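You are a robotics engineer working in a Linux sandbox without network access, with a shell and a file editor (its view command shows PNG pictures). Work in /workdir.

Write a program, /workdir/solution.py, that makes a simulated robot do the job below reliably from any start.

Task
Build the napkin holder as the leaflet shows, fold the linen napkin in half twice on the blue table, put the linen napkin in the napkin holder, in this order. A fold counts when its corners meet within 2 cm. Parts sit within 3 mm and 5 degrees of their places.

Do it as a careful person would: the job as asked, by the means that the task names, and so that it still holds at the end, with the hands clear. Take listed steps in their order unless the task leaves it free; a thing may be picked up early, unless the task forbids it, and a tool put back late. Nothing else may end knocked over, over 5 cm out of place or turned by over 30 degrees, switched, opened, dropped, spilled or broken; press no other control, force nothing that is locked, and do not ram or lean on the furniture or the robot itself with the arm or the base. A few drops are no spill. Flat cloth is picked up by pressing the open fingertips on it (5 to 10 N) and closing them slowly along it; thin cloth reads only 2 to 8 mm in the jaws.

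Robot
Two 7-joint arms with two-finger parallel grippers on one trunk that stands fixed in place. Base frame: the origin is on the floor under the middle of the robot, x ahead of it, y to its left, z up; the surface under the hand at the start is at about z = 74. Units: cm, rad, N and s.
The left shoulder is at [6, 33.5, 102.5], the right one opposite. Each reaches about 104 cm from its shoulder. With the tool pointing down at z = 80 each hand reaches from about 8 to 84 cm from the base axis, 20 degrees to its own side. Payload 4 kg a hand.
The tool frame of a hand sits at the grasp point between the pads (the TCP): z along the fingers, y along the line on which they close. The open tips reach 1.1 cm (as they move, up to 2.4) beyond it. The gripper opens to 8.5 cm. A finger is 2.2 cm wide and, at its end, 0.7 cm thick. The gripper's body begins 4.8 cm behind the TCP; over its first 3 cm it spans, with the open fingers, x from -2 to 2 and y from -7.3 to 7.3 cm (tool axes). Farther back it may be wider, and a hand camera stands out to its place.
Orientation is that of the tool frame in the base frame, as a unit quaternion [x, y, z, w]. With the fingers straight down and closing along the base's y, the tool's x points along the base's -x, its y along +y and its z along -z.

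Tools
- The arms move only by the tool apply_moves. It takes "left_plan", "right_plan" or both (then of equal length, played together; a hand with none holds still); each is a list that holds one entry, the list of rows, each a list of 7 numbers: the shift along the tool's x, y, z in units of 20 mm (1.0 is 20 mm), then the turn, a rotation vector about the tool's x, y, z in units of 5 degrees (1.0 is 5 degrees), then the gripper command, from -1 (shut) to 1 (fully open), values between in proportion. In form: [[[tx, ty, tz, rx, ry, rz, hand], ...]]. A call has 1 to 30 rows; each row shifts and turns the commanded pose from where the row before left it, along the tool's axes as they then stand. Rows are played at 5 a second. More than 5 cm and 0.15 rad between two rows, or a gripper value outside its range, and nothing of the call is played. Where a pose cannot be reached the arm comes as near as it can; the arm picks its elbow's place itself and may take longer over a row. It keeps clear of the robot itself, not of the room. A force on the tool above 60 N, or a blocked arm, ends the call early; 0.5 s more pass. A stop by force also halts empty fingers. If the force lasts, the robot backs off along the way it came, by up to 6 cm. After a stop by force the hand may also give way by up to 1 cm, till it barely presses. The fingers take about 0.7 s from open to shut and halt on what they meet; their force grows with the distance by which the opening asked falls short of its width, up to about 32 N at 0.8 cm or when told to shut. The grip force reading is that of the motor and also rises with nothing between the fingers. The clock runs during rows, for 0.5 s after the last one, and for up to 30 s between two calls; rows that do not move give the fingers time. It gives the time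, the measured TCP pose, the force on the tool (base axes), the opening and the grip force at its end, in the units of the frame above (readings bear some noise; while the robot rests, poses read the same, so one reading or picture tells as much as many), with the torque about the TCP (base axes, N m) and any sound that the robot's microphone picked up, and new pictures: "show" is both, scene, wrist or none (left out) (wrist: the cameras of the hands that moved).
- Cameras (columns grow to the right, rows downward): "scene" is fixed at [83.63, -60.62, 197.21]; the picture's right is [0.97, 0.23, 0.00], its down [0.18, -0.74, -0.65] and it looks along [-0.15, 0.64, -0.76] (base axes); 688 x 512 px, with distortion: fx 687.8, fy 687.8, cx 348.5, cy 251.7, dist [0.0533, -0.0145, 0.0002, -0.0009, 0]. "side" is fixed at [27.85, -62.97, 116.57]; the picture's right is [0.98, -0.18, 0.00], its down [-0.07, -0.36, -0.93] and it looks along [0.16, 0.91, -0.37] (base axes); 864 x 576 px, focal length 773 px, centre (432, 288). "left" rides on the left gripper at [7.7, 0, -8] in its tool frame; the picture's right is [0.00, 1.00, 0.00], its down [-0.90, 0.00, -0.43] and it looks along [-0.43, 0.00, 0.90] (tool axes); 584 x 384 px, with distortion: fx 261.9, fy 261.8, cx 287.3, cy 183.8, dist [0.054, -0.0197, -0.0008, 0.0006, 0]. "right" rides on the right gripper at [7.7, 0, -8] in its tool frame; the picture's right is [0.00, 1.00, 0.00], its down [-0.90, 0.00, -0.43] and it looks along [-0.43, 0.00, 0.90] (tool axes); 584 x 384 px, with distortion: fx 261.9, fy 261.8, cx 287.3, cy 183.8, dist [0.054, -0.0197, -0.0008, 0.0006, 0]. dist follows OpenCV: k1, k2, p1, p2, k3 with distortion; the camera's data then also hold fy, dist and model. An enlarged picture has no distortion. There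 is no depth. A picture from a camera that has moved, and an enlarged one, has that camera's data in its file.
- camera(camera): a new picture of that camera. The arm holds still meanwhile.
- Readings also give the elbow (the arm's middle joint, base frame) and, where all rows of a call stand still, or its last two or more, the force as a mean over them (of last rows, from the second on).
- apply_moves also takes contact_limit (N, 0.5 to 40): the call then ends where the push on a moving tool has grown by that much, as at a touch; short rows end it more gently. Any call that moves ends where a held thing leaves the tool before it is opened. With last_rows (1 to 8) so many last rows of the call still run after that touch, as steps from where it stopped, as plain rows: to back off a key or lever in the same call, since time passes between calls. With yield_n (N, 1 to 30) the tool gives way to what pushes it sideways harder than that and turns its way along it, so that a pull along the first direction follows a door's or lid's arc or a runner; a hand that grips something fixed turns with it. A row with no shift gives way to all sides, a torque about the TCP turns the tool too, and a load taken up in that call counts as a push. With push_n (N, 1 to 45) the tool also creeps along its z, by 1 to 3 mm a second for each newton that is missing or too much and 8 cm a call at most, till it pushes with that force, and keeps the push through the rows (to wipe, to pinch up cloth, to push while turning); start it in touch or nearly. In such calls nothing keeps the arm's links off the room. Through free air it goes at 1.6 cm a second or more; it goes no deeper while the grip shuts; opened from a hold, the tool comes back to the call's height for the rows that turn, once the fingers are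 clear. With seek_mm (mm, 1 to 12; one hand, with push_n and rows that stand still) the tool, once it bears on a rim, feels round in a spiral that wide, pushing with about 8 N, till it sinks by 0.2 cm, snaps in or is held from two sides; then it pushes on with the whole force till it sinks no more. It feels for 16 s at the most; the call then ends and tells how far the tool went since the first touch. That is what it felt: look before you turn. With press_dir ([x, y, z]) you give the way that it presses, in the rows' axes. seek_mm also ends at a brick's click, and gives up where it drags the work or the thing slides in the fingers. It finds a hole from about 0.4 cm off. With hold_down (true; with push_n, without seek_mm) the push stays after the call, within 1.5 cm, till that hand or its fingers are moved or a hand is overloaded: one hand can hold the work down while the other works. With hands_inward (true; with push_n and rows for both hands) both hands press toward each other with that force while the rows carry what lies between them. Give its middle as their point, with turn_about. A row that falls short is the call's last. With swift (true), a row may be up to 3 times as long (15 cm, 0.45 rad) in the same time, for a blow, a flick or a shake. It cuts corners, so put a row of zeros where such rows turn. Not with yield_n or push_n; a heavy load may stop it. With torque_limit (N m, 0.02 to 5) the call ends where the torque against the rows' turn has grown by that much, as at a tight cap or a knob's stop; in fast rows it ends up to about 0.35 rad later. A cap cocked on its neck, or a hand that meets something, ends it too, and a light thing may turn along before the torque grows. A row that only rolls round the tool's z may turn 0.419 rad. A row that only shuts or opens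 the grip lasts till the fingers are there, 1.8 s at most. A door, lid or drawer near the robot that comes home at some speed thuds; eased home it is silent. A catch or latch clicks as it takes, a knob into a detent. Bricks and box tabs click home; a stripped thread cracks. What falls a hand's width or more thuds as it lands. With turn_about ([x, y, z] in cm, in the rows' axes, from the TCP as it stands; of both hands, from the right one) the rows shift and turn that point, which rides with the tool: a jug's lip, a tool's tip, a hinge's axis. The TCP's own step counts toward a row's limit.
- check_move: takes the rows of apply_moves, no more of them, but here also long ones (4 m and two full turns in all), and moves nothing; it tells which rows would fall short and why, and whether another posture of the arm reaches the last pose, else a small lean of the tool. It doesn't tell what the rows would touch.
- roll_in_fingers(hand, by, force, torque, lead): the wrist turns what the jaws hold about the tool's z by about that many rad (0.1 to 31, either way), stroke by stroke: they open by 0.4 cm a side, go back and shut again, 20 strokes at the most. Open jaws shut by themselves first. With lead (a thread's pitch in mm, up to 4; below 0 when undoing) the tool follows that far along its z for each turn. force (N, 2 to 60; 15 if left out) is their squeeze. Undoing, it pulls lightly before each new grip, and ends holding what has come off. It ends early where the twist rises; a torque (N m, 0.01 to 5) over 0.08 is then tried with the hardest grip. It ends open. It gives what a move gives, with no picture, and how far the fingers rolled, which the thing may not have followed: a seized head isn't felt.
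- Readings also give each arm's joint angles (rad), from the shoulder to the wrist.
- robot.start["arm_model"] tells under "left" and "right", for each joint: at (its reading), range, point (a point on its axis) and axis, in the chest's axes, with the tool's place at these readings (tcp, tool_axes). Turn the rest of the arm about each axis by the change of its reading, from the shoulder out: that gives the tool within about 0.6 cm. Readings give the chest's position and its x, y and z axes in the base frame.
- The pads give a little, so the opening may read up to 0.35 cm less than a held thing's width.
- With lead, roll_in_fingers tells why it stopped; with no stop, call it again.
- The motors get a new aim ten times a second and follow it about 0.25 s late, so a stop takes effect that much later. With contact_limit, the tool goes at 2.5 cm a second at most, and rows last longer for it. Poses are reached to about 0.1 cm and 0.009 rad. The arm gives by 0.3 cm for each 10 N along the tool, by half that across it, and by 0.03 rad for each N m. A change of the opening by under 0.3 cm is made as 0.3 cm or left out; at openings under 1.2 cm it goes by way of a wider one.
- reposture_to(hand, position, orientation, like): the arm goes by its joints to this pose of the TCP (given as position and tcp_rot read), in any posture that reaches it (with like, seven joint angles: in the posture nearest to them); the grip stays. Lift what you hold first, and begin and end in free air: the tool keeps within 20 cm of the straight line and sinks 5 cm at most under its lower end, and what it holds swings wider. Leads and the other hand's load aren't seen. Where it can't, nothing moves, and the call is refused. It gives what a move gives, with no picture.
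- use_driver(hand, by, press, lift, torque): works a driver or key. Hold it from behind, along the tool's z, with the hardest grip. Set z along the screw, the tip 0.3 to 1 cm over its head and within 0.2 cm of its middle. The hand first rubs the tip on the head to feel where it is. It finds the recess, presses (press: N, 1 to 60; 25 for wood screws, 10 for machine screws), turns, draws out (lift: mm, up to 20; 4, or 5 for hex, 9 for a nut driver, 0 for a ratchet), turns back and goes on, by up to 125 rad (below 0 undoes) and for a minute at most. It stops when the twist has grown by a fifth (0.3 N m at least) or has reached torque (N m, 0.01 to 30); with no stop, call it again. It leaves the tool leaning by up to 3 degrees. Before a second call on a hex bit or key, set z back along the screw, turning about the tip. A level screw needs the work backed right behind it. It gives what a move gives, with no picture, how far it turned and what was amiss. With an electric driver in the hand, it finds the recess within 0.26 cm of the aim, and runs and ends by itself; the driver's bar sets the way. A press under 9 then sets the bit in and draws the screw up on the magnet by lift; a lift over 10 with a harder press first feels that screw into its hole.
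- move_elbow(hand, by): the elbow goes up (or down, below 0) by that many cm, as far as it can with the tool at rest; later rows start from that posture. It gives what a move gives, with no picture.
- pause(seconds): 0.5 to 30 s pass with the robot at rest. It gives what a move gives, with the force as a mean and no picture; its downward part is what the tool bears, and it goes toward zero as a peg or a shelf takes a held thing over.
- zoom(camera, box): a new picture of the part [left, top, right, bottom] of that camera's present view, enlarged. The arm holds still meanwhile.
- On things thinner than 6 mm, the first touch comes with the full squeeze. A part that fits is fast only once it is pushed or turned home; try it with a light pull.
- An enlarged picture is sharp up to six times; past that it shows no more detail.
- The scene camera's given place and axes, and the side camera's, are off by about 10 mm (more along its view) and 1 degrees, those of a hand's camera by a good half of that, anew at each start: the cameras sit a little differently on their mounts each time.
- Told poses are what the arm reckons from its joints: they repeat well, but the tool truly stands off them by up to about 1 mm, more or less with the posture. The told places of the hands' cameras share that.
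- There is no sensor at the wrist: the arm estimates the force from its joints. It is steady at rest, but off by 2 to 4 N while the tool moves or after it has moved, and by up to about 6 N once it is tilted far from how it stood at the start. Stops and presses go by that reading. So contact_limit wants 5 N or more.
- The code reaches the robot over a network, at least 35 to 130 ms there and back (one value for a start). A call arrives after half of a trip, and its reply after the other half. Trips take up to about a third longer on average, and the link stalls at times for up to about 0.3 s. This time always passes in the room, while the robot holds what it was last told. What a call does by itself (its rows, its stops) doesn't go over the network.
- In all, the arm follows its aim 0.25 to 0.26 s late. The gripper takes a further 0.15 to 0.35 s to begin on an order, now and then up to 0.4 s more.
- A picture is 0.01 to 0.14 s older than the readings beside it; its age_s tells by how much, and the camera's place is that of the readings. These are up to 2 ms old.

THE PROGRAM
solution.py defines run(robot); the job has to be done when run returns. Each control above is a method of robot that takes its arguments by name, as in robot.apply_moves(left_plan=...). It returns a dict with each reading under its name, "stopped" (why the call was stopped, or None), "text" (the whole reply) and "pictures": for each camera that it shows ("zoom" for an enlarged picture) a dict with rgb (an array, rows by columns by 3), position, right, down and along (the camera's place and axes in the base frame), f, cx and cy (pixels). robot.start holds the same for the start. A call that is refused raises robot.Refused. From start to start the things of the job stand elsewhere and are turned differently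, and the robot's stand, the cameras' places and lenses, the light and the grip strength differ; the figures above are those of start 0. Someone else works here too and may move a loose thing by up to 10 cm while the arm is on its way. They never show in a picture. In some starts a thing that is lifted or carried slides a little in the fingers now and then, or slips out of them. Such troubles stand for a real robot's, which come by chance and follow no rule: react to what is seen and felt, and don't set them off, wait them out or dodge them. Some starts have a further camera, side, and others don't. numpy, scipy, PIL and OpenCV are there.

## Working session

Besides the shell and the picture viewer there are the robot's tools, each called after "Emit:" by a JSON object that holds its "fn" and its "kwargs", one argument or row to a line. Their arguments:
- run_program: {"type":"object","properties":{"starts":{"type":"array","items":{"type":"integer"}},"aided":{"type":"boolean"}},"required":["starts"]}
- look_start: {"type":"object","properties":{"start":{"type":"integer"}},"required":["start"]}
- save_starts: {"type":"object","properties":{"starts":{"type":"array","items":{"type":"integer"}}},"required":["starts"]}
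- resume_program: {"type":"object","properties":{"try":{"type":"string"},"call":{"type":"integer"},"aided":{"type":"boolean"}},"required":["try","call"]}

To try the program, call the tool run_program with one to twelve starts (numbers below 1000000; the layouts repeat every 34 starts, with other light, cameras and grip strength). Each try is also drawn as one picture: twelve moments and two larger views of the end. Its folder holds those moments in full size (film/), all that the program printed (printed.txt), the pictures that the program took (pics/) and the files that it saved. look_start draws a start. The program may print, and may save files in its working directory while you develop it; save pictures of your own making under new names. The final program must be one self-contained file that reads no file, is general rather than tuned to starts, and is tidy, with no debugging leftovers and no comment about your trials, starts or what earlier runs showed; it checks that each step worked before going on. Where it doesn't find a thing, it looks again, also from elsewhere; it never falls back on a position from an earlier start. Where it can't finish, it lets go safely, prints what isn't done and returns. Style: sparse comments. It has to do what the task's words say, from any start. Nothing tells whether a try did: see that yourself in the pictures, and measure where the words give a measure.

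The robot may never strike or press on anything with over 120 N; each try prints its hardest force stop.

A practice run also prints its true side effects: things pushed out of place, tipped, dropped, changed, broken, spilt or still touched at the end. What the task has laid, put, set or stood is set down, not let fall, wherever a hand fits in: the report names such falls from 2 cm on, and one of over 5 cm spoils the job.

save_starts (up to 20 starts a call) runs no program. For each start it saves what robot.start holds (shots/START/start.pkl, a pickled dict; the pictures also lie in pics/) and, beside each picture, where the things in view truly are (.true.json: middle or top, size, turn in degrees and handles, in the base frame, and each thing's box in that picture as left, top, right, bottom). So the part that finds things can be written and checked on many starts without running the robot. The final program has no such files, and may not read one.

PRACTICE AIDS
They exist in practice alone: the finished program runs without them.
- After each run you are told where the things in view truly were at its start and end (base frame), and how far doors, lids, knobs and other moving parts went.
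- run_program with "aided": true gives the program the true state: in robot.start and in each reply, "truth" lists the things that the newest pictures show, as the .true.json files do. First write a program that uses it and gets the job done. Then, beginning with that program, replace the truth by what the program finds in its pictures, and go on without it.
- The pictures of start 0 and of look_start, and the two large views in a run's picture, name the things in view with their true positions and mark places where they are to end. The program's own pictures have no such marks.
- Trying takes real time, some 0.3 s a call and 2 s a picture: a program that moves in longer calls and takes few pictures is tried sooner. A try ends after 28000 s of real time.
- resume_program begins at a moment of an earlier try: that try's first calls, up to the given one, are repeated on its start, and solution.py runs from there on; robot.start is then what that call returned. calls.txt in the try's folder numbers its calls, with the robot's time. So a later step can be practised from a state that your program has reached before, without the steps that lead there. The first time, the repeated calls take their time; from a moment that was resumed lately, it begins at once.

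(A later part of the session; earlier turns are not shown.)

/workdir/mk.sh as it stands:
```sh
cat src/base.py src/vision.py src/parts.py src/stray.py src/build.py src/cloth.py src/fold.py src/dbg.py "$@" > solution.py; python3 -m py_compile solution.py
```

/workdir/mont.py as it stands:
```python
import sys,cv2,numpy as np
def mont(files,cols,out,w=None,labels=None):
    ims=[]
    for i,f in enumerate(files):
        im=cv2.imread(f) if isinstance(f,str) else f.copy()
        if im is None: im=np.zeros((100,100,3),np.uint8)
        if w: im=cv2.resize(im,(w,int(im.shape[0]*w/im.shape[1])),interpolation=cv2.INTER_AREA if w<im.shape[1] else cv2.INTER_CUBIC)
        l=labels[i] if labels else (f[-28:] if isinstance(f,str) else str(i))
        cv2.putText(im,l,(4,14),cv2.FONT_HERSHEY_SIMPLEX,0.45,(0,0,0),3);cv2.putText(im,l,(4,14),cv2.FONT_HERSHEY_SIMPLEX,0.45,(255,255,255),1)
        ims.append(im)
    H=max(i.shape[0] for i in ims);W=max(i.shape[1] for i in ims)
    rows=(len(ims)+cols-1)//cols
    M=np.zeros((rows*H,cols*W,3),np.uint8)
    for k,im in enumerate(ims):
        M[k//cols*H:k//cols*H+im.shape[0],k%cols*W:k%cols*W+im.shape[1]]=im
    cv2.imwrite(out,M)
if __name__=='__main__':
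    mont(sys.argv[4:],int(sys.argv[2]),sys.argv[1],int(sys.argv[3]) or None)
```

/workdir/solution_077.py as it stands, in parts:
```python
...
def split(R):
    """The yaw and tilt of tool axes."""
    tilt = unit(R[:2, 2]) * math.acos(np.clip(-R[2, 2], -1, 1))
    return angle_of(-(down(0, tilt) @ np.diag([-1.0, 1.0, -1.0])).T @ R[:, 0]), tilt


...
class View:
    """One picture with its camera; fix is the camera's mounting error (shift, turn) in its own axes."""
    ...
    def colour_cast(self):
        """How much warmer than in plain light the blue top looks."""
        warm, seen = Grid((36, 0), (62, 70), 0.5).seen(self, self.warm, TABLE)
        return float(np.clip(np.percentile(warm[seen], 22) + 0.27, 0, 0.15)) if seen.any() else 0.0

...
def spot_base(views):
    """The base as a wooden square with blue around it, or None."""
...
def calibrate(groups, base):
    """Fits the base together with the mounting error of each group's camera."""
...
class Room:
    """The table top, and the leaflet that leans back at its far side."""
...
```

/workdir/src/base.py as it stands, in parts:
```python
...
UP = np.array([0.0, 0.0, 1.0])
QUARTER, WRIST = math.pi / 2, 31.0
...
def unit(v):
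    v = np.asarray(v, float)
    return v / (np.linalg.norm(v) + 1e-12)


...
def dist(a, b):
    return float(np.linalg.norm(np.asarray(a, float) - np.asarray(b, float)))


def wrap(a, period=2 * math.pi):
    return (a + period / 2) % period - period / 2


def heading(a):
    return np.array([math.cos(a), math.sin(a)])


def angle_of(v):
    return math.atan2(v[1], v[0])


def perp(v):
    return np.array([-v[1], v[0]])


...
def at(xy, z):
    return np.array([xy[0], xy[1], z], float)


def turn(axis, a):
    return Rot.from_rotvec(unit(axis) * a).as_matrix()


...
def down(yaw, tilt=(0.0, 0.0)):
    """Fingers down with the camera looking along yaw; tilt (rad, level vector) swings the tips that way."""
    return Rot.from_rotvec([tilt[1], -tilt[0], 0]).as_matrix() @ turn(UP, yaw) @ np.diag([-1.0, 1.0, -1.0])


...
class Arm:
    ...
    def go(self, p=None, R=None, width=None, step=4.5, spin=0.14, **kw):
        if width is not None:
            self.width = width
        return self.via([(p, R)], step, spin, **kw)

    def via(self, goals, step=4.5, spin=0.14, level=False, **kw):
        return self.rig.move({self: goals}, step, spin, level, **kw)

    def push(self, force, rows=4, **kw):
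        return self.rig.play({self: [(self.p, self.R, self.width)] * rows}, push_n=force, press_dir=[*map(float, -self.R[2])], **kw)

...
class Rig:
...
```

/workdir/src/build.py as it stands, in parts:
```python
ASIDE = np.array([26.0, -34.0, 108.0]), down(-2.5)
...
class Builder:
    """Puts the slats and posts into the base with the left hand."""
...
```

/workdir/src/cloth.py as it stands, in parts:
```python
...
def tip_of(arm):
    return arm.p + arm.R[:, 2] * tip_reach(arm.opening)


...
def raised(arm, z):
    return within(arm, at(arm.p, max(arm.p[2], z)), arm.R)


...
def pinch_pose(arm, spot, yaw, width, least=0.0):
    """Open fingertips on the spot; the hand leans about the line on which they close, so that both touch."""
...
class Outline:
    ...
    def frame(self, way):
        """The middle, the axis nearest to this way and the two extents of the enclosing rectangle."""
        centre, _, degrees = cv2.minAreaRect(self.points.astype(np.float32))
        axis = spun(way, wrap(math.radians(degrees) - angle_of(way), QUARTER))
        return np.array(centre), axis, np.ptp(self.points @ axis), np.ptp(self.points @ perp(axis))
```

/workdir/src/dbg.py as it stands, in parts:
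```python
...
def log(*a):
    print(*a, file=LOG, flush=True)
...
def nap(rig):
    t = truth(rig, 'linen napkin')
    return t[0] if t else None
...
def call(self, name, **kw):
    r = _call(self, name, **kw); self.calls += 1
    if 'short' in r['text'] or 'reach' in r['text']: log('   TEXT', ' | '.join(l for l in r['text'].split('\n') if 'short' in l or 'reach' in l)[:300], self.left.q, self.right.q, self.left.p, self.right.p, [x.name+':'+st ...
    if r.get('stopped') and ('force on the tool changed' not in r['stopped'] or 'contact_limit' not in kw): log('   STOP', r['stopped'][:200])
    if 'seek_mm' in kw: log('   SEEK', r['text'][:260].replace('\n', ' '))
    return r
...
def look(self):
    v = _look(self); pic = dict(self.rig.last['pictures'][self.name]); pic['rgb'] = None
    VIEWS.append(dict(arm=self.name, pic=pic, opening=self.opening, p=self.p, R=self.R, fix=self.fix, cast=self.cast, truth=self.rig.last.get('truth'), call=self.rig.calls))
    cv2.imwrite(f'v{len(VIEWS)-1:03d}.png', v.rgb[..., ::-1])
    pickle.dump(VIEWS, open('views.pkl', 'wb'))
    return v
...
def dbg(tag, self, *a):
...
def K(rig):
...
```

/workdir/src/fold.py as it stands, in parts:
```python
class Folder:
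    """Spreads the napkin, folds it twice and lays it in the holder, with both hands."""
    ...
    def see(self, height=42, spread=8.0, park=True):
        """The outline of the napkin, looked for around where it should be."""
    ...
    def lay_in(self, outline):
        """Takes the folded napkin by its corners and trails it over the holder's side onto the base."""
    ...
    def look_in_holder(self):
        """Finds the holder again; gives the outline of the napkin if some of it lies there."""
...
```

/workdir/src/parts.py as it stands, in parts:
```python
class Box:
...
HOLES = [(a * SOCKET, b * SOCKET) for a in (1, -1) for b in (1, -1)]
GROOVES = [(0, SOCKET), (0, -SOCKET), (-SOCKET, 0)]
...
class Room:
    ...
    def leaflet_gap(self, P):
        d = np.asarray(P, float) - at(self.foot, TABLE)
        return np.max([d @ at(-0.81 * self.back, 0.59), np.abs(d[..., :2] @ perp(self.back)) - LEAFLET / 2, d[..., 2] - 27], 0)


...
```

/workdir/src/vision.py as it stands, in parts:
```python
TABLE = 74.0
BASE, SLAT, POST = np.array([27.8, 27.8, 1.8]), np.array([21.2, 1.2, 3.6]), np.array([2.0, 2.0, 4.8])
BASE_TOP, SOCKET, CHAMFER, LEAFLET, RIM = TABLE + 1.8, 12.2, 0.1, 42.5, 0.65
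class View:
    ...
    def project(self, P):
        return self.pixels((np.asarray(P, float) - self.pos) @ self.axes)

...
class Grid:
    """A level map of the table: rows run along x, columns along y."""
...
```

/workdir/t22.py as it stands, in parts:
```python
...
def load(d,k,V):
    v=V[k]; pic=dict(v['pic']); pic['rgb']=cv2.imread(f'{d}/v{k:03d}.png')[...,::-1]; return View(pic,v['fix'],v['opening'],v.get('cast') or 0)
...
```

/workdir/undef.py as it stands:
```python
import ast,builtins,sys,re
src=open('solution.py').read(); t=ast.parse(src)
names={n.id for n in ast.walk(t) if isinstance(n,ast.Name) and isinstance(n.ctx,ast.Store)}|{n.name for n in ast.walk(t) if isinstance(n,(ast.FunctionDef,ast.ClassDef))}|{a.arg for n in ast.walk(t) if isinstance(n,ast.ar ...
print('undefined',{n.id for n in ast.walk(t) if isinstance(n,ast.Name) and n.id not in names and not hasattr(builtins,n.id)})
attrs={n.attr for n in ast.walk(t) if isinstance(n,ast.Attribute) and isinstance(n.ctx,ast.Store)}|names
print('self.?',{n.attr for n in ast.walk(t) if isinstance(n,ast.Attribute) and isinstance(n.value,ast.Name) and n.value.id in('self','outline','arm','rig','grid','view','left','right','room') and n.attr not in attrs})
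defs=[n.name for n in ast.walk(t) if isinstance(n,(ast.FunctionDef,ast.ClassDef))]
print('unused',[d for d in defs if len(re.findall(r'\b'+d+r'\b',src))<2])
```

```bash
cd /workdir && cat > recal.py <<'E'
import sys,glob,json,cv2,numpy as np
import solution_077 as S
from solution_077 import *
d=f'runs/{sys.argv[1]}/pics/'
fs=sorted((f for f in glob.glob(d+'*.png') if not f.split('/')[-1].startswith('000')),key=lambda f:int(f.split('/')[-1].split('_')[0]))
def pic(f):
    j=json.load(open(f[:-4]+'.json')); j['rgb']=cv2.imread(f)[...,::-1]; return j
print(json.load(open(fs[0][:-4]+'.json')))
R=[f for f in fs if 'right' in f][:5]; L=[f for f in fs if 'left' in f][:9]
cast={n:View(pic(g[0]),np.zeros(6),8.5).colour_cast() for n,g in (('r',R),('l',L))}
theirs=[View(pic(f),np.zeros(6),8.5,cast['r']) for f in R]; ls=[View(pic(f),np.zeros(6),8.5,cast['l']) for f in L]
survey,ours=ls[:5],ls[5:]
base,fixes,share=calibrate([ours+survey,theirs],spot_base(ours[-2:]+theirs[-2:]))
room=Room(survey+ours+theirs)
print(cast,base.centre,base.yaw,fixes.round(5).tolist(),share,room.near,room.right,room.foot,room.back)
E
python3 recal.py 077_start205
```

```text
{'position': [29.38, 6.24, 116.04], 'right': [0.0028, 1.0, 0.0004], 'down': [0.9018, -0.0028, 0.4321], 'along': [0.4321, -0.0009, -0.9018], 'f': 261.9, 'cx': 287.3, 'cy': 183.8, 'fy': 261.8, 'dist': [0.054, -0.0197, -0.0008, 0.0006, 0], 'model': 'radial', 'age_s': 0.023}
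{'r': 0.07382829487323761, 'l': 0.0} [52.74237824 14.73973518 74.9       ] -3.01965287309179 [[0.23873, 0.34075, 0.53207, -0.00381, 0.00285, 0.00087], [0.14831, 0.20833, -0.16477, -0.01054, -0.01021, -0.00785]] 0.9481562614092734 34.57017543859655 -9.39999999999997 [78.2 43.4] [0.99820054 0.05996401]
```

```bash
cd /workdir && cat > exp_pat.py <<'E'
import os
def ticket(tag):
    for k in range(100):
        try: os.mkdir(f'/tmp/ticket_{tag}_{k}'); return k
        except OSError: pass
def folder0(robot):
    rig = Rig(robot)
    rig.left.fix=np.array([0.23873, 0.34075, 0.53207, -0.00381, 0.00285, 0.00087]); rig.left.cast=0.0
    rig.right.fix=np.array([0.14831, 0.20833, -0.16477, -0.01054, -0.01021, -0.00785]); rig.right.cast=0.0738
    room=Room.__new__(Room); room.grid=grid=Grid((14, -22), (96, 112), 0.3); room.near=34.570; room.right=-9.4
    room.foot=np.array([78.2,43.4]); room.back=unit([1,0.06])
    level = np.dstack([grid.xy, np.full(grid.xy.shape[:2], TABLE)])
    room.top = np.all((grid.xy > (room.near+.5, room.right)) & (grid.xy < (room.near + 64, 100)), -1) & (room.leaflet_gap(level) > 0.3)
    b=Builder(rig); b.room=room; b.base=Box(BASE,(53.1,5.0,74.9),turn(UP,-3.125)); b.filled=GROOVES+HOLES; b.loose=[]
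    f=Folder(b); f.where=np.array([59.,41.]); return f
def zoom(f,name,P,r=70):
    v=f.left.look(); u,w=v.project(P); u=float(np.clip(u,r*1.5,583-r*1.5)); w=float(np.clip(w,r,383-r))
    z=f.rig.call('zoom',camera='left',box=[int(u-r*1.5),int(w-r),int(u+r*1.5),int(w+r)]); cv2.imwrite(name+'.png',z['pictures']['zoom']['rgb'][...,::-1])
def state(f,tag):
    f.left.look(); n=nap(f.rig); log(tag,f.rig.last['t'],n and (n['own_corners'],n['top_z'],K(f.rig)))
def pat(f,spot,yaw,width,force=7):
    left=f.left; p,R=pinch_pose(left,spot,yaw,width); left.width=width
    if dist(left.p,p)>8: left.via([raised(left,86),(at(p,86),R),(p+UP*3.5,R)])
    else: left.go(p+UP*3.5,R)
    left.go(p+UP*0.7,step=0.9); left.push(force,rows=5); log('  pat',tip_of(left),left.force); left.go(left.p+UP*3.5,step=1.5)
def run(robot):
    k=ticket('pat'); f=folder0(robot); left,right=f.hands
    try:
        o=f.see(34,0); state(f,'start')
        M,n,l,w=o.frame(X); corner=M+n*l/2+perp(n)*w/2
        if k==0:
            c=at(corner-n*3,TABLE+0.8)
            R=down(-QUARTER,-Y*0.55); ray=R@[-0.25,0,0.99]; left.via([raised(left,90),(c+ray*14/ray[2]-R@[7.7,0,-8]+(0,0,0),R)]) if False else None
            R=down(-QUARTER,-Y*0.75); p=at(corner-n*3+Y*13,TABLE+5); left.width=8.5
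            left.via([raised(left,90),(p+UP*8,R),(p,R)]); zoom(f,'side0',c,45)
        else:
            for d in (3.6,2.4,1.2):
                pat(f,at(corner-n*d-perp(n)*6.5,TABLE),angle_of(n)-math.pi,8.5); state(f,f'pat {d}')
            c=at(corner-n*3,TABLE+0.8); R=down(-QUARTER,-Y*0.75); p=at(corner-n*3+Y*13,TABLE+5)
            left.via([raised(left,90),(p+UP*8,R),(p,R)]); zoom(f,'side1',c,45)
        o=f.see(34,0); f.lay_in(o); o=f.look_in_holder(); dbg('stowed',f,o); right.go(*ASIDE)
        yaw=wrap(f.base.yaw,QUARTER); M,n,l,w=o.frame(heading(yaw)); corner=M+n*l/2+perp(n)*w/2
        for d in (4.5,3.0,1.8):
            pat(f,at(corner-perp(n)*d-n*6.5,BASE_TOP),yaw-QUARTER,8.5); state(f,f'holder pat {d}')
        o=f.look_in_holder(); dbg('stowed',f,o)
    except Exception: log(traceback.format_exc())
E
sh mk.sh exp_pat.py; python3 undef.py
```

```text
undefined set()
self.? set()
unused []
```

Emit:
{"fn": "resume_program", "kwargs": {
  "try": "077_start205",
  "call": 290,
  "aided": true
}}

```text
start 205: the program ran to its end; ended at 712 s after 61 calls; force stops 0; side effects: none; picture: runs/078_start205/film.png
truly, at the start (base frame, cm): napkin holder middle [52.7, 14.7, 74.9], turned -83.0 degrees; corner post middle [71.6, 42.9, 76.4], turned -47.0 degrees; corner post middle [45.4, 62.6, 76.4], turned -75.0 degrees; corner post middle [49.8, 35.0, 76.4], turned -155.0 degrees; corner post middle [42.7, 48.8, 76.4], turned 73.0 degrees; side slat middle [51.8, 51.8, 75.8], turned -96.0 degrees; side slat middle [59.0, 46.3, 75.8], turned -75.0 degrees; side slat middle [66.7, 59.6, 75.8], turned -93.0 degrees; linen napkin middle [60.6, 77.9, 76.3], its own corners [[62.2, 74.8, 74.3], [63.0, 66.6, 74.1], [67.4, 72.1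, 79.4], [46.5, 84.6, 74.1]], 24% lying open; blue table top [68.5, 49.0, 74.0], turned 180.0 degrees; napkin holder top [52.7, 14.7, 75.8], turned -83.0 degrees
truly, at the end (base frame, cm): napkin holder middle [53.1, 5.0, 74.9], turned -89.0 degrees; corner post middle [65.2, 17.4, 77.0], turned -89.0 degrees; corner post middle [41.0, -7.3, 77.0], turned -89.0 degrees; corner post middle [40.8, 17.1, 77.0], turned -179.0 degrees; corner post middle [65.5, -7.0, 77.0], turned 91.0 degrees; side slat middle [53.3, -7.1, 76.7], turned -179.0 degrees; side slat middle [65.3, 5.2, 76.7], turned -89.0 degrees; side slat middle [53.0, 17.2, 76.7], turned -179.0 degrees; linen napkin middle [55.2, 6.1, 76.3], its own corners [[62.3, 13.9, 76.4], [63.1, 14.5, 76.1], [63.0, 13.0, 76.0], [62.5, 13.8, 76.1]], 25% lying open; blue table top [68.5, 49.0, 74.0], turned 180.0 degrees; napkin holder top [53.1, 5.0, 75.8], turned -89.0 degrees; leaflet middle [87.5, 43.7, 87.3], turned -87.0 degrees
truly, parts that move: radio volume knob turns from 0 (shut) to 270 (open) degrees: 0 at the start, 0 to 0 on the way, 0 at the end
```

```bash
cd /workdir; cut -c1-300 runs/078_start205/log.txt; ls runs/078_start205
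```

```text
[595s c2 v0] seen area 0.251 M [59.87 32.98] a 0.00 size 18.00 18.75 notch [0.44 1.1  0.67 1.5 ] hidden 0 K [[67.2,41.8,74.1],[67.9,41.9,75.2],[66.7,42.4,75.6],[67.3,42.3,74.2]] pairs 0.5 1.2 max 1.7 top 75.9
start 595.3 ([[67.2, 41.8, 74.1], [67.9, 41.9, 75.2], [66.7, 42.4, 75.6], [67.3, 42.3, 74.2]], 75.9, 'K [[67.2,41.8,74.1],[67.9,41.9,75.2],[66.7,42.4,75.6],[67.3,42.3,74.2]] pairs 0.5 1.2 max 1.7 top 75.9')
   TEXT left hand out of reach, approached as far as the arm can: row 7 (row 7: joint 4, 6 at its end (1 is at the shoulder); short by 0.8 cm and 0.035 rad) [-0.62  1.44 -0.35  0.06 -0.3   2.02 -1.14] [ 0.76  0.58  0.18  1.22 -0.1   1.36  0.36] [65.62 54.84 87.63] [48.08  0.01 99.94] ['<module>:74',
[608s c9 v3] seen area 0.250 M [59.83 33.22] a 0.02 size 17.90 18.60 notch [1.01 0.41 1.26 0.5 ] hidden 0 K [[67.2,41.8,74.1],[67.9,41.9,75.2],[66.7,42.4,75.6],[67.3,42.3,74.2]] pairs 0.5 1.2 max 1.7 top 75.9
[625s c16 v4] seen area 0.252 M [48.61 32.93] a -0.03 size 18.47 18.36 notch [1.29 0.97 0.42 0.53] hidden 0 K [[40.5,41.0,74.1],[40.6,41.6,74.7],[39.8,40.7,75.0],[40.0,41.1,74.2]] pairs 0.5 0.9 max 1.2 top 75.8
[640s c23 v5] seen area 0.195 M [42.32 33.12] a 0.00 size 14.09 18.15 notch [0.29 1.33 0.08 0.57] hidden 92 K [[32.2,41.1,73.0],[31.5,41.9,74.4],[31.0,40.6,74.5],[31.3,41.1,73.6]] pairs 1.1 1.1 max 2.0 top 75.8
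[640s c23 v5] corner [31.01 41.7 ] [48.88 42.  ] 17.55 [3.56 3.56]
[658s c31 v6] took w 0.33 0.29 tips [32.59 39.08 75.25] [32.62 26.71 75.21] K  top 76.7
[661s c33 v7] took w 0.33 0.29 tips [39.98 39.18 99.38] [39.96 27.16 99.05] K  top 101.2
[670s c36 v8] took w 0.33 0.29 tips [60.91 11.35 77.61] [60.73 -0.21 77.51] K  top 80.3
[683s c42 v9] base 0.86 err [ 0.08 -0.    0.  ] -0 tilt 0/0.0
[683s c42 v9] stowed area 0.242 size 18.34 18.77 off [0.99 1.23] out 10.5 K [[62.2,13.5,78.0],[63.2,14.4,76.4],[63.0,13.0,76.1],[62.4,13.6,77.5]] pairs 0.5 1.4 max 2.1 top 78.3
  pat [56.85 11.25 76.21] [-0.2  0.4  6.1]
holder pat 4.5 695.1 ([[62.3, 13.9, 76.6], [63.2, 14.4, 76.2], [63.0, 13.0, 76.1], [62.5, 13.8, 76.3]], 78.3, 'K [[62.3,13.9,76.6],[63.2,14.4,76.2],[63.0,13.0,76.1],[62.5,13.8,76.3]] pairs 0.4 0.9 max 1.4 top 78.3')
  pat [56.81 12.71 76.2 ] [0.3 1.5 5.7]
holder pat 3.0 700.2 ([[62.3, 13.9, 76.5], [63.2, 14.4, 76.1], [63.0, 13.0, 76.0], [62.5, 13.8, 76.2]], 78.3, 'K [[62.3,13.9,76.5],[63.2,14.4,76.1],[63.0,13.0,76.0],[62.5,13.8,76.2]] pairs 0.4 0.9 max 1.4 top 78.3')
  pat [56.68 13.88 76.17] [ 1.  -0.3  6. ]
holder pat 1.8 705.3 ([[62.3, 13.9, 76.4], [63.1, 14.5, 76.1], [63.0, 13.0, 76.0], [62.5, 13.8, 76.1]], 78.3, 'K [[62.3,13.9,76.4],[63.1,14.5,76.1],[63.0,13.0,76.0],[62.5,13.8,76.1]] pairs 0.4 0.9 max 1.5 top 78.3')
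[712s c61 v13] base 0.86 err [ 0.06 -0.01  0.  ] -0 tilt 0/0.0
[712s c61 v13] stowed area 0.246 size 18.22 18.65 off [1.07 1.17] out 10.4 K [[62.3,13.9,76.4],[63.1,14.5,76.1],[63.0,13.0,76.0],[62.5,13.8,76.1]] pairs 0.4 0.9 max 1.5 top 78.3
calls.txt
film
film.png
log.txt
pics
printed.txt
side0.png
solution.py
v000.png
v001.png
v002.png
v003.png
v004.png
v005.png
v006.png
v007.png
v008.png
v009.png
v010.png
v011.png
v012.png
v013.png
views.pkl
```

View /workdir/runs/078_start205/side0.png

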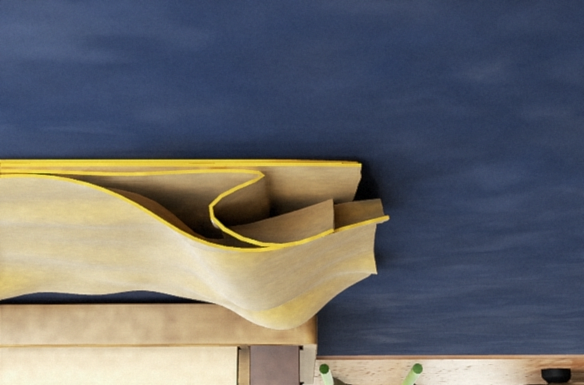

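View /workdir/runs/077_start208/film.png

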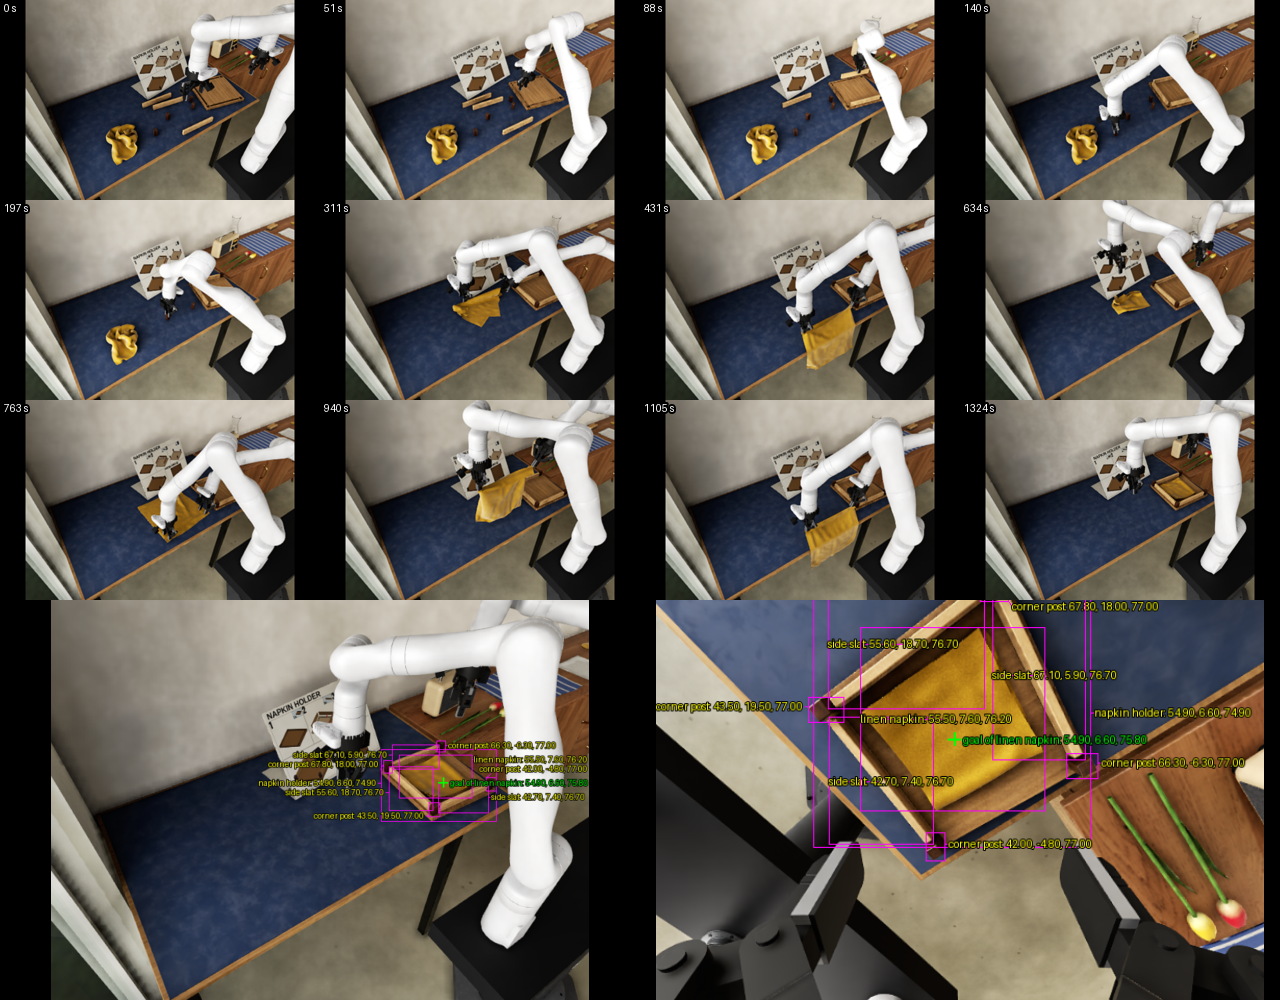

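```bash
cd /workdir && cat > allv.py <<'E'
import sys,glob,cv2,numpy as np
from mont import mont
d,out,lo,hi=sys.argv[1],sys.argv[2],int(sys.argv[3]),int(sys.argv[4])
fs=sorted(glob.glob(f'runs/{d}/pics/*.png'),key=lambda f:int(f.split('/')[-1].split('_')[0]))
fs=[f for f in fs if lo<=int(f.split('/')[-1].split('_')[0])<=hi]
print(len(fs))
ims=[cv2.resize(cv2.imread(f),(234,154),interpolation=cv2.INTER_AREA) for f in fs]
for im,f in zip(ims,fs): cv2.putText(im,f.split('/')[-1][:-4],(2,12),0,0.45,(0,0,0),3); cv2.putText(im,f.split('/')[-1][:-4],(2,12),0,0.45,(255,255,255),1)
ims+=[ims[0]*0]*(-len(ims)%7)
cv2.imwrite(out,np.vstack([np.hstack(ims[i:i+7]) for i in range(0,len(ims),7)]))
E
python3 allv.py 077_start208 v/a.png 190 700; python3 allv.py 077_start213 v/b.png 190 520; ls runs/077_start208/film; head -3 runs/077_start208/calls.txt; awk '{print $4,$5,$6}' runs/077_start208/calls.txt | sort | uniq -c
```

```text
86
53
00_0s.png
01_51s.png
02_88s.png
03_140s.png
04_197s.png
05_311s.png
06_431s.png
07_634s.png
08_763s.png
09_940s.png
10_1105s.png
11_1324s.png
1 0.1 s camera
2 6.2 s apply_moves
3 6.3 s camera
    489 apply_moves  
    114 camera  
     20 pause  
```

View /workdir/v/a.png

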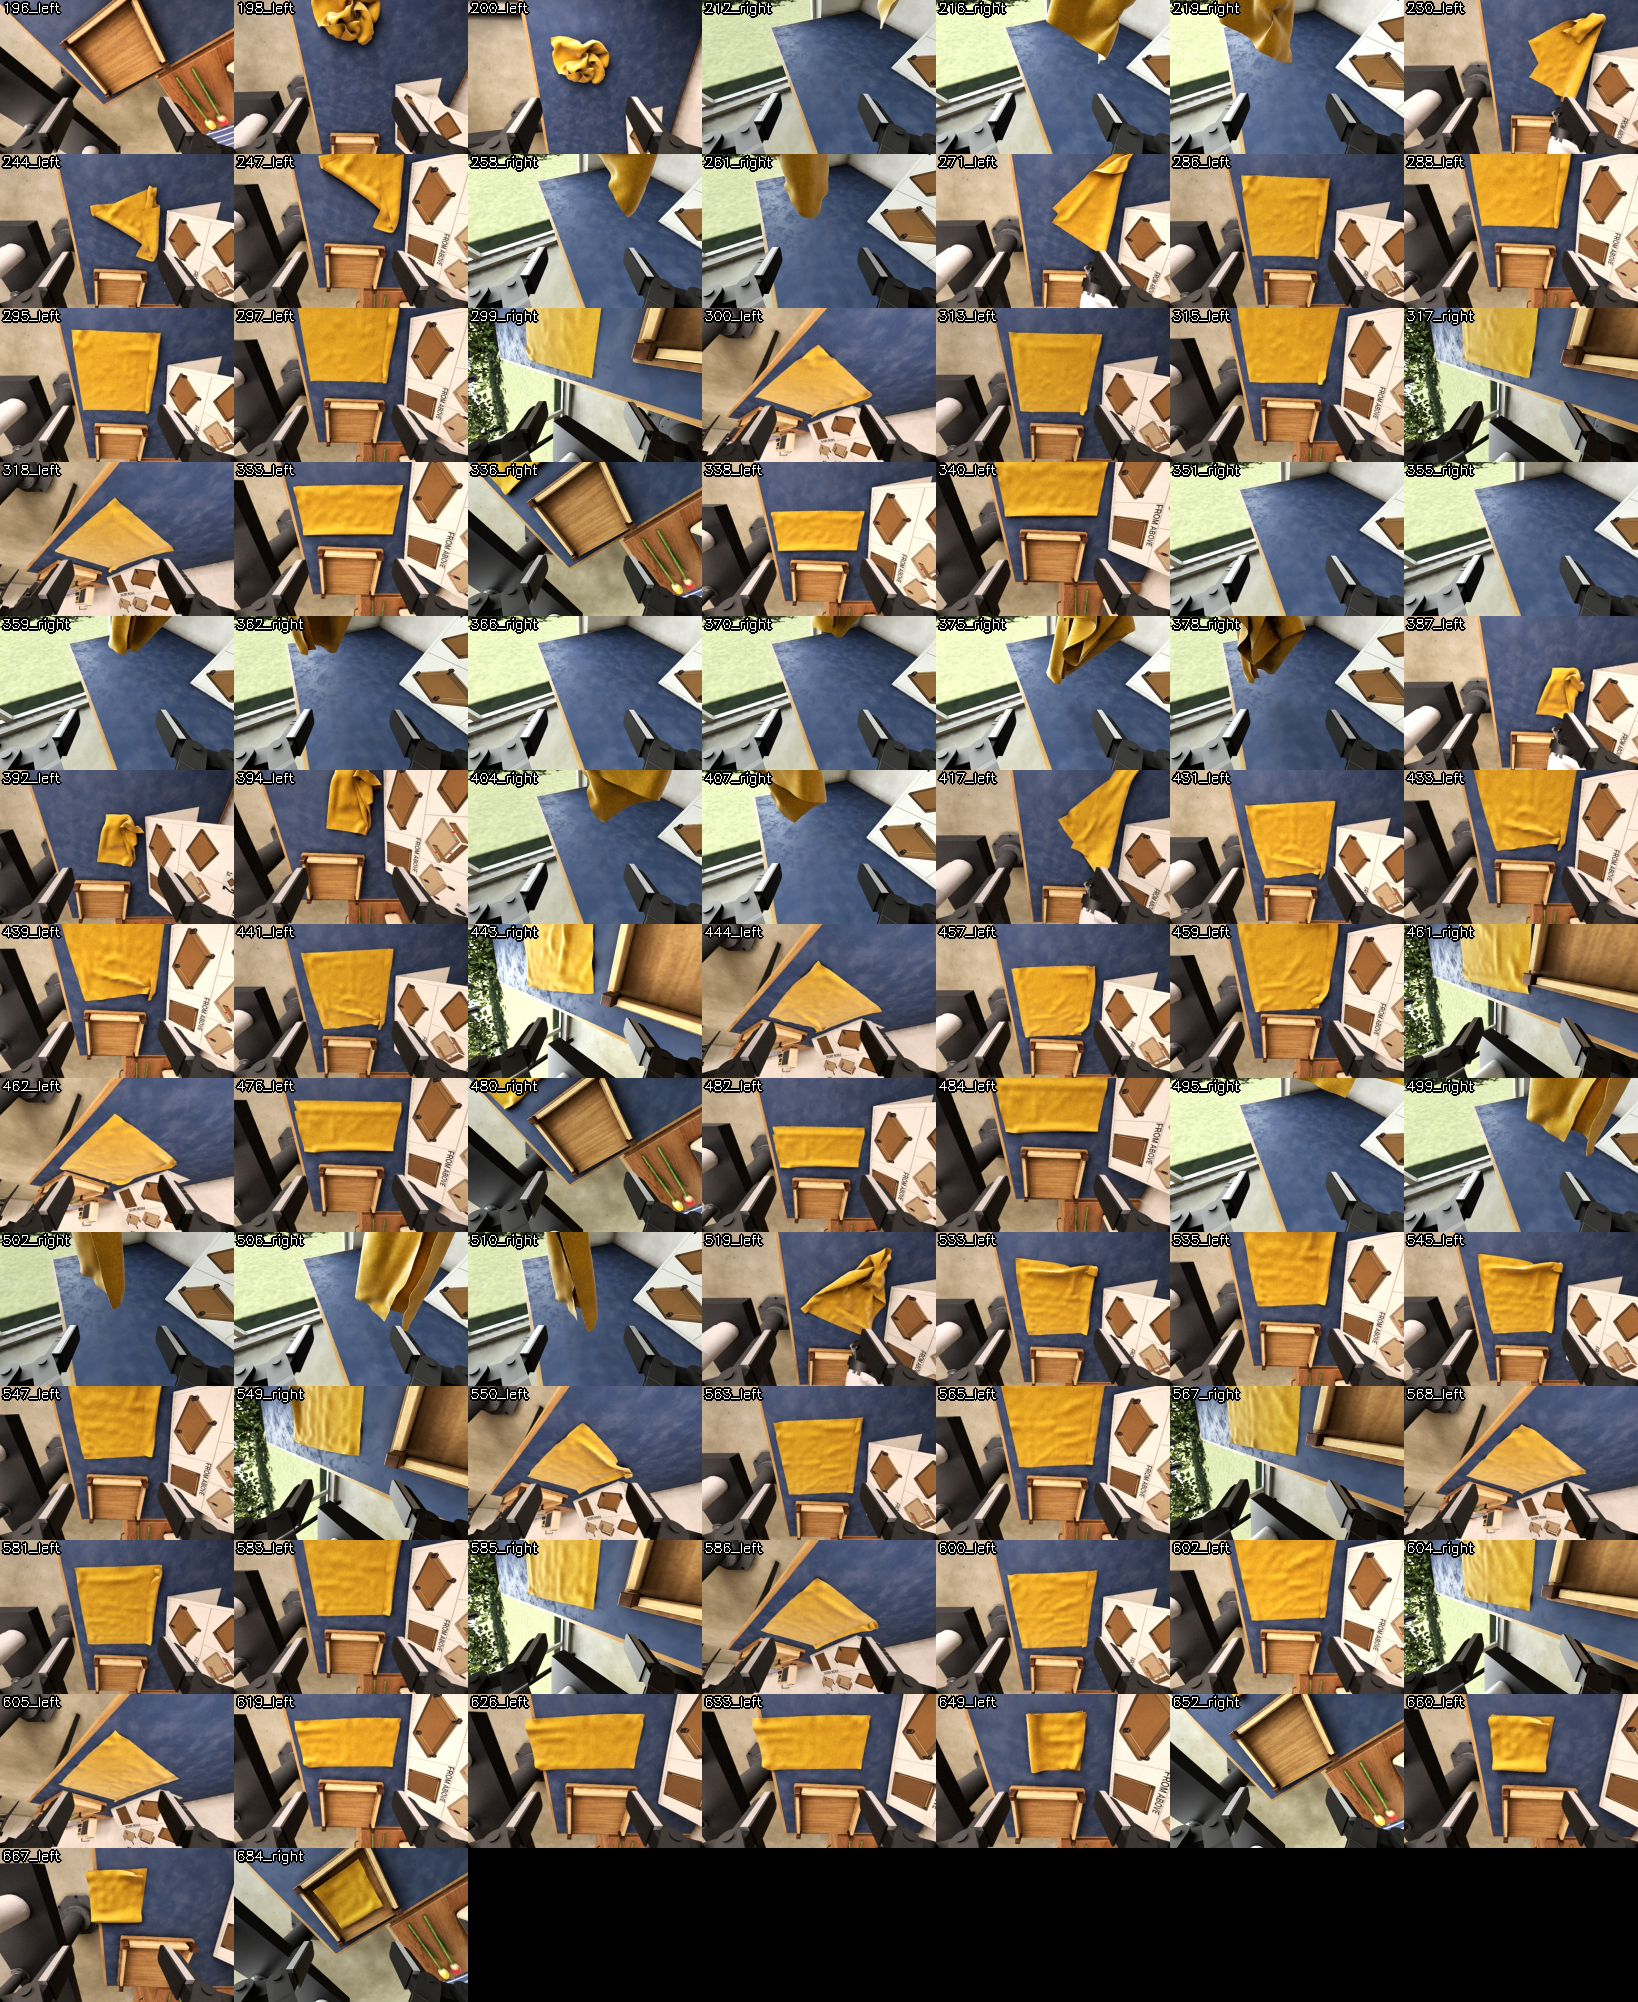

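View /workdir/v/b.png

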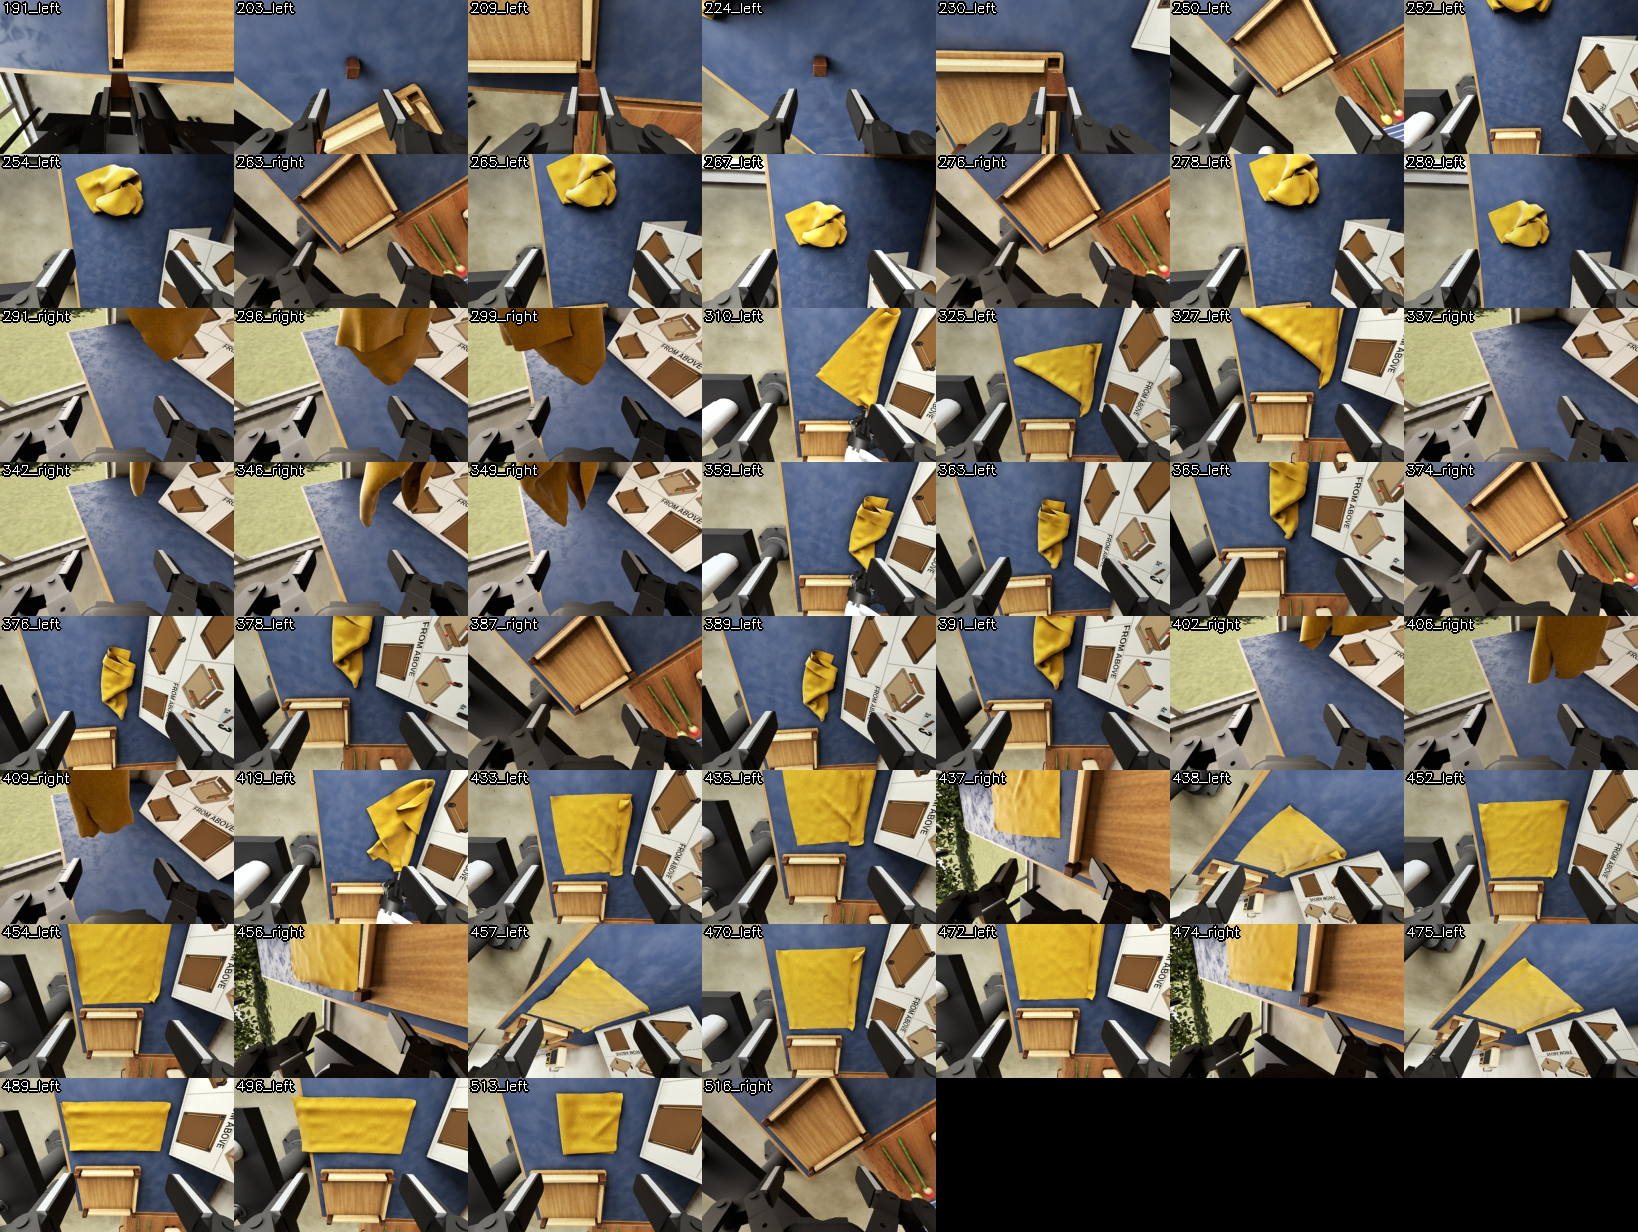

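```bash
cd /workdir && python3 - <<'E'
import re
def seqs(s):
    L=[l.split() for l in open(f'runs/077_start{s}/calls.txt')]
    out=[];cur=[];t=0
    for l in L:
        dt=float(l[1])-t; t=float(l[1])
        if l[3]=='camera': out.append((l[0],t,cur)); cur=[]
        else: cur.append(('P' if l[3]=='pause' else '')+f'{dt:.1f}')
    return out
for c,t,cur in seqs(208):
    if len(cur)>3: print(c,t,' '.join(cur))
E
```

```text
37 62.5 1.3 1.4 1.4 1.2 2.6
50 79.2 1.2 0.9 0.8 0.8 2.6 1.2 1.0 1.3 2.1 1.4 1.0 2.4
56 88.1 1.4 1.4 1.2 1.3 3.5
68 108.8 1.0 1.7 3.0 3.0 1.3 1.7 1.3 2.4 1.4 1.0 2.8
74 117.9 1.2 1.5 1.2 1.9 3.2
86 135.6 1.7 1.0 0.8 2.6 1.2 1.0 1.3 2.1 1.4 0.9 3.6
92 145.1 1.3 1.5 1.4 1.1 4.1
106 167.8 0.8 0.9 0.8 0.8 2.8 2.7 1.3 0.9 1.3 2.2 1.3 1.0 5.9
112 175.8 1.4 1.4 1.4 1.2 2.6
123 192.7 0.9 0.9 3.0 1.3 1.1 1.4 2.3 1.4 1.0 3.5
129 200.2 1.3 1.4 1.4 1.2 2.2
141 218.3 0.9 0.9 0.8 3.0 1.3 1.0 1.2 2.1 1.4 1.0 4.4
147 225.5 1.3 1.4 1.2 1.2 2.0
164 251.7 0.8 1.0 0.8 0.7 3.0 1.3 1.0 1.2 2.2 1.4 1.0 2.1 1.6 4.7 1.3 2.0
178 283.4 5.6 1.4 1.5 3.0 1.5 5.5 1.4 4.0 P1.6
194 313.8 2.9 2.8 0.8 5.8 3.6 2.0 1.8 2.6
207 344.6 2.8 1.4 1.6 3.0 0.9 4.4 2.3 4.0 3.6 2.0 2.1 2.6
219 370.6 5.2 1.5 1.6 3.5 1.0 5.6 1.4 2.8 P1.6
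231 405.4 1.8 11.6 0.8 6.7 3.7 2.0 2.7 2.4
244 441.2 3.9 1.5 1.6 4.0 0.9 4.8 4.7 4.0 3.6 2.0 2.1 2.6
252 456.4 4.5 2.4 2.2 1.2 3.1
269 495.1 5.6 2.1 1.6 3.0 1.3 3.8 4.2 3.6 2.0 2.7 2.8
287 546.2 5.6 1.4 1.6 4.7 1.2 2.0 5.3 7.2 5.6 3.3 2.0 4.5
304 577.0 4.5 2.1 1.5 2.8 1.0 4.4 1.3 3.4 P1.6
339 628.0 3.3 3.0 0.8 5.6 3.6 2.0 1.8 2.5
355 659.9 4.6 1.4 1.6 4.0 1.1 5.0 1.4 3.4 P1.6
367 699.5 3.2 16.3 0.8 5.9 3.7 2.0 2.0 2.8
380 733.7 2.9 1.3 1.6 3.2 1.0 4.5 3.2 4.7 4.3 2.0 2.5 2.9
388 750.2 5.0 2.4 2.2 1.3 3.2
405 790.8 5.5 1.4 1.7 4.5 1.2 3.0 4.2 3.6 2.5 2.2 3.4
423 841.3 5.0 1.6 1.6 4.7 1.2 2.7 6.1 6.2 5.5 2.5 2.2 4.7
441 878.2 6.5 2.1 1.6 2.0 1.2 3.9 3.8 1.4 2.7 P1.6
464 916.4 2.0 3.8 0.7 6.6 4.5 2.0 2.1 2.2
477 955.0 3.3 1.3 1.6 7.4 1.0 5.5 3.2 3.9 3.8 2.0 2.1 3.4
489 981.3 4.3 2.3 2.2 1.2 5.7 2.4 2.2 1.1 3.0
506 1030.6 5.4 1.5 1.8 12.7 1.2 3.7 5.0 3.5 2.4 2.8 2.8
523 1069.5 5.4 1.3 1.6 3.8 1.0 3.0 4.9 3.6 2.7 2.6 2.9
541 1116.3 6.1 1.4 1.6 7.8 1.1 3.0 1.8 4.9 3.6 2.7 2.0 3.3
559 1171.2 5.3 2.2 1.6 8.7 1.2 2.5 6.2 6.7 5.2 2.3 1.9 4.7
566 1185.1 3.6 1.4 1.5 3.0 0.8 3.6
573 1198.9 3.7 1.3 1.6 2.2 1.6 3.3
588 1240.3 5.6 2.9 2.2 1.0 1.4 1.8 3.2 6.6 1.4 2.3 2.8 1.8 2.8 5.5
599 1262.1 1.4 4.6 1.3 1.6 5.8 0.9 2.4
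606 1276.5 3.6 1.4 1.6 3.5 0.8 3.4
622 1322.0 5.6 2.9 2.2 1.0 1.5 1.8 3.2 3.4 4.7 4.0 3.1 2.1 2.4 3.7 3.8
```

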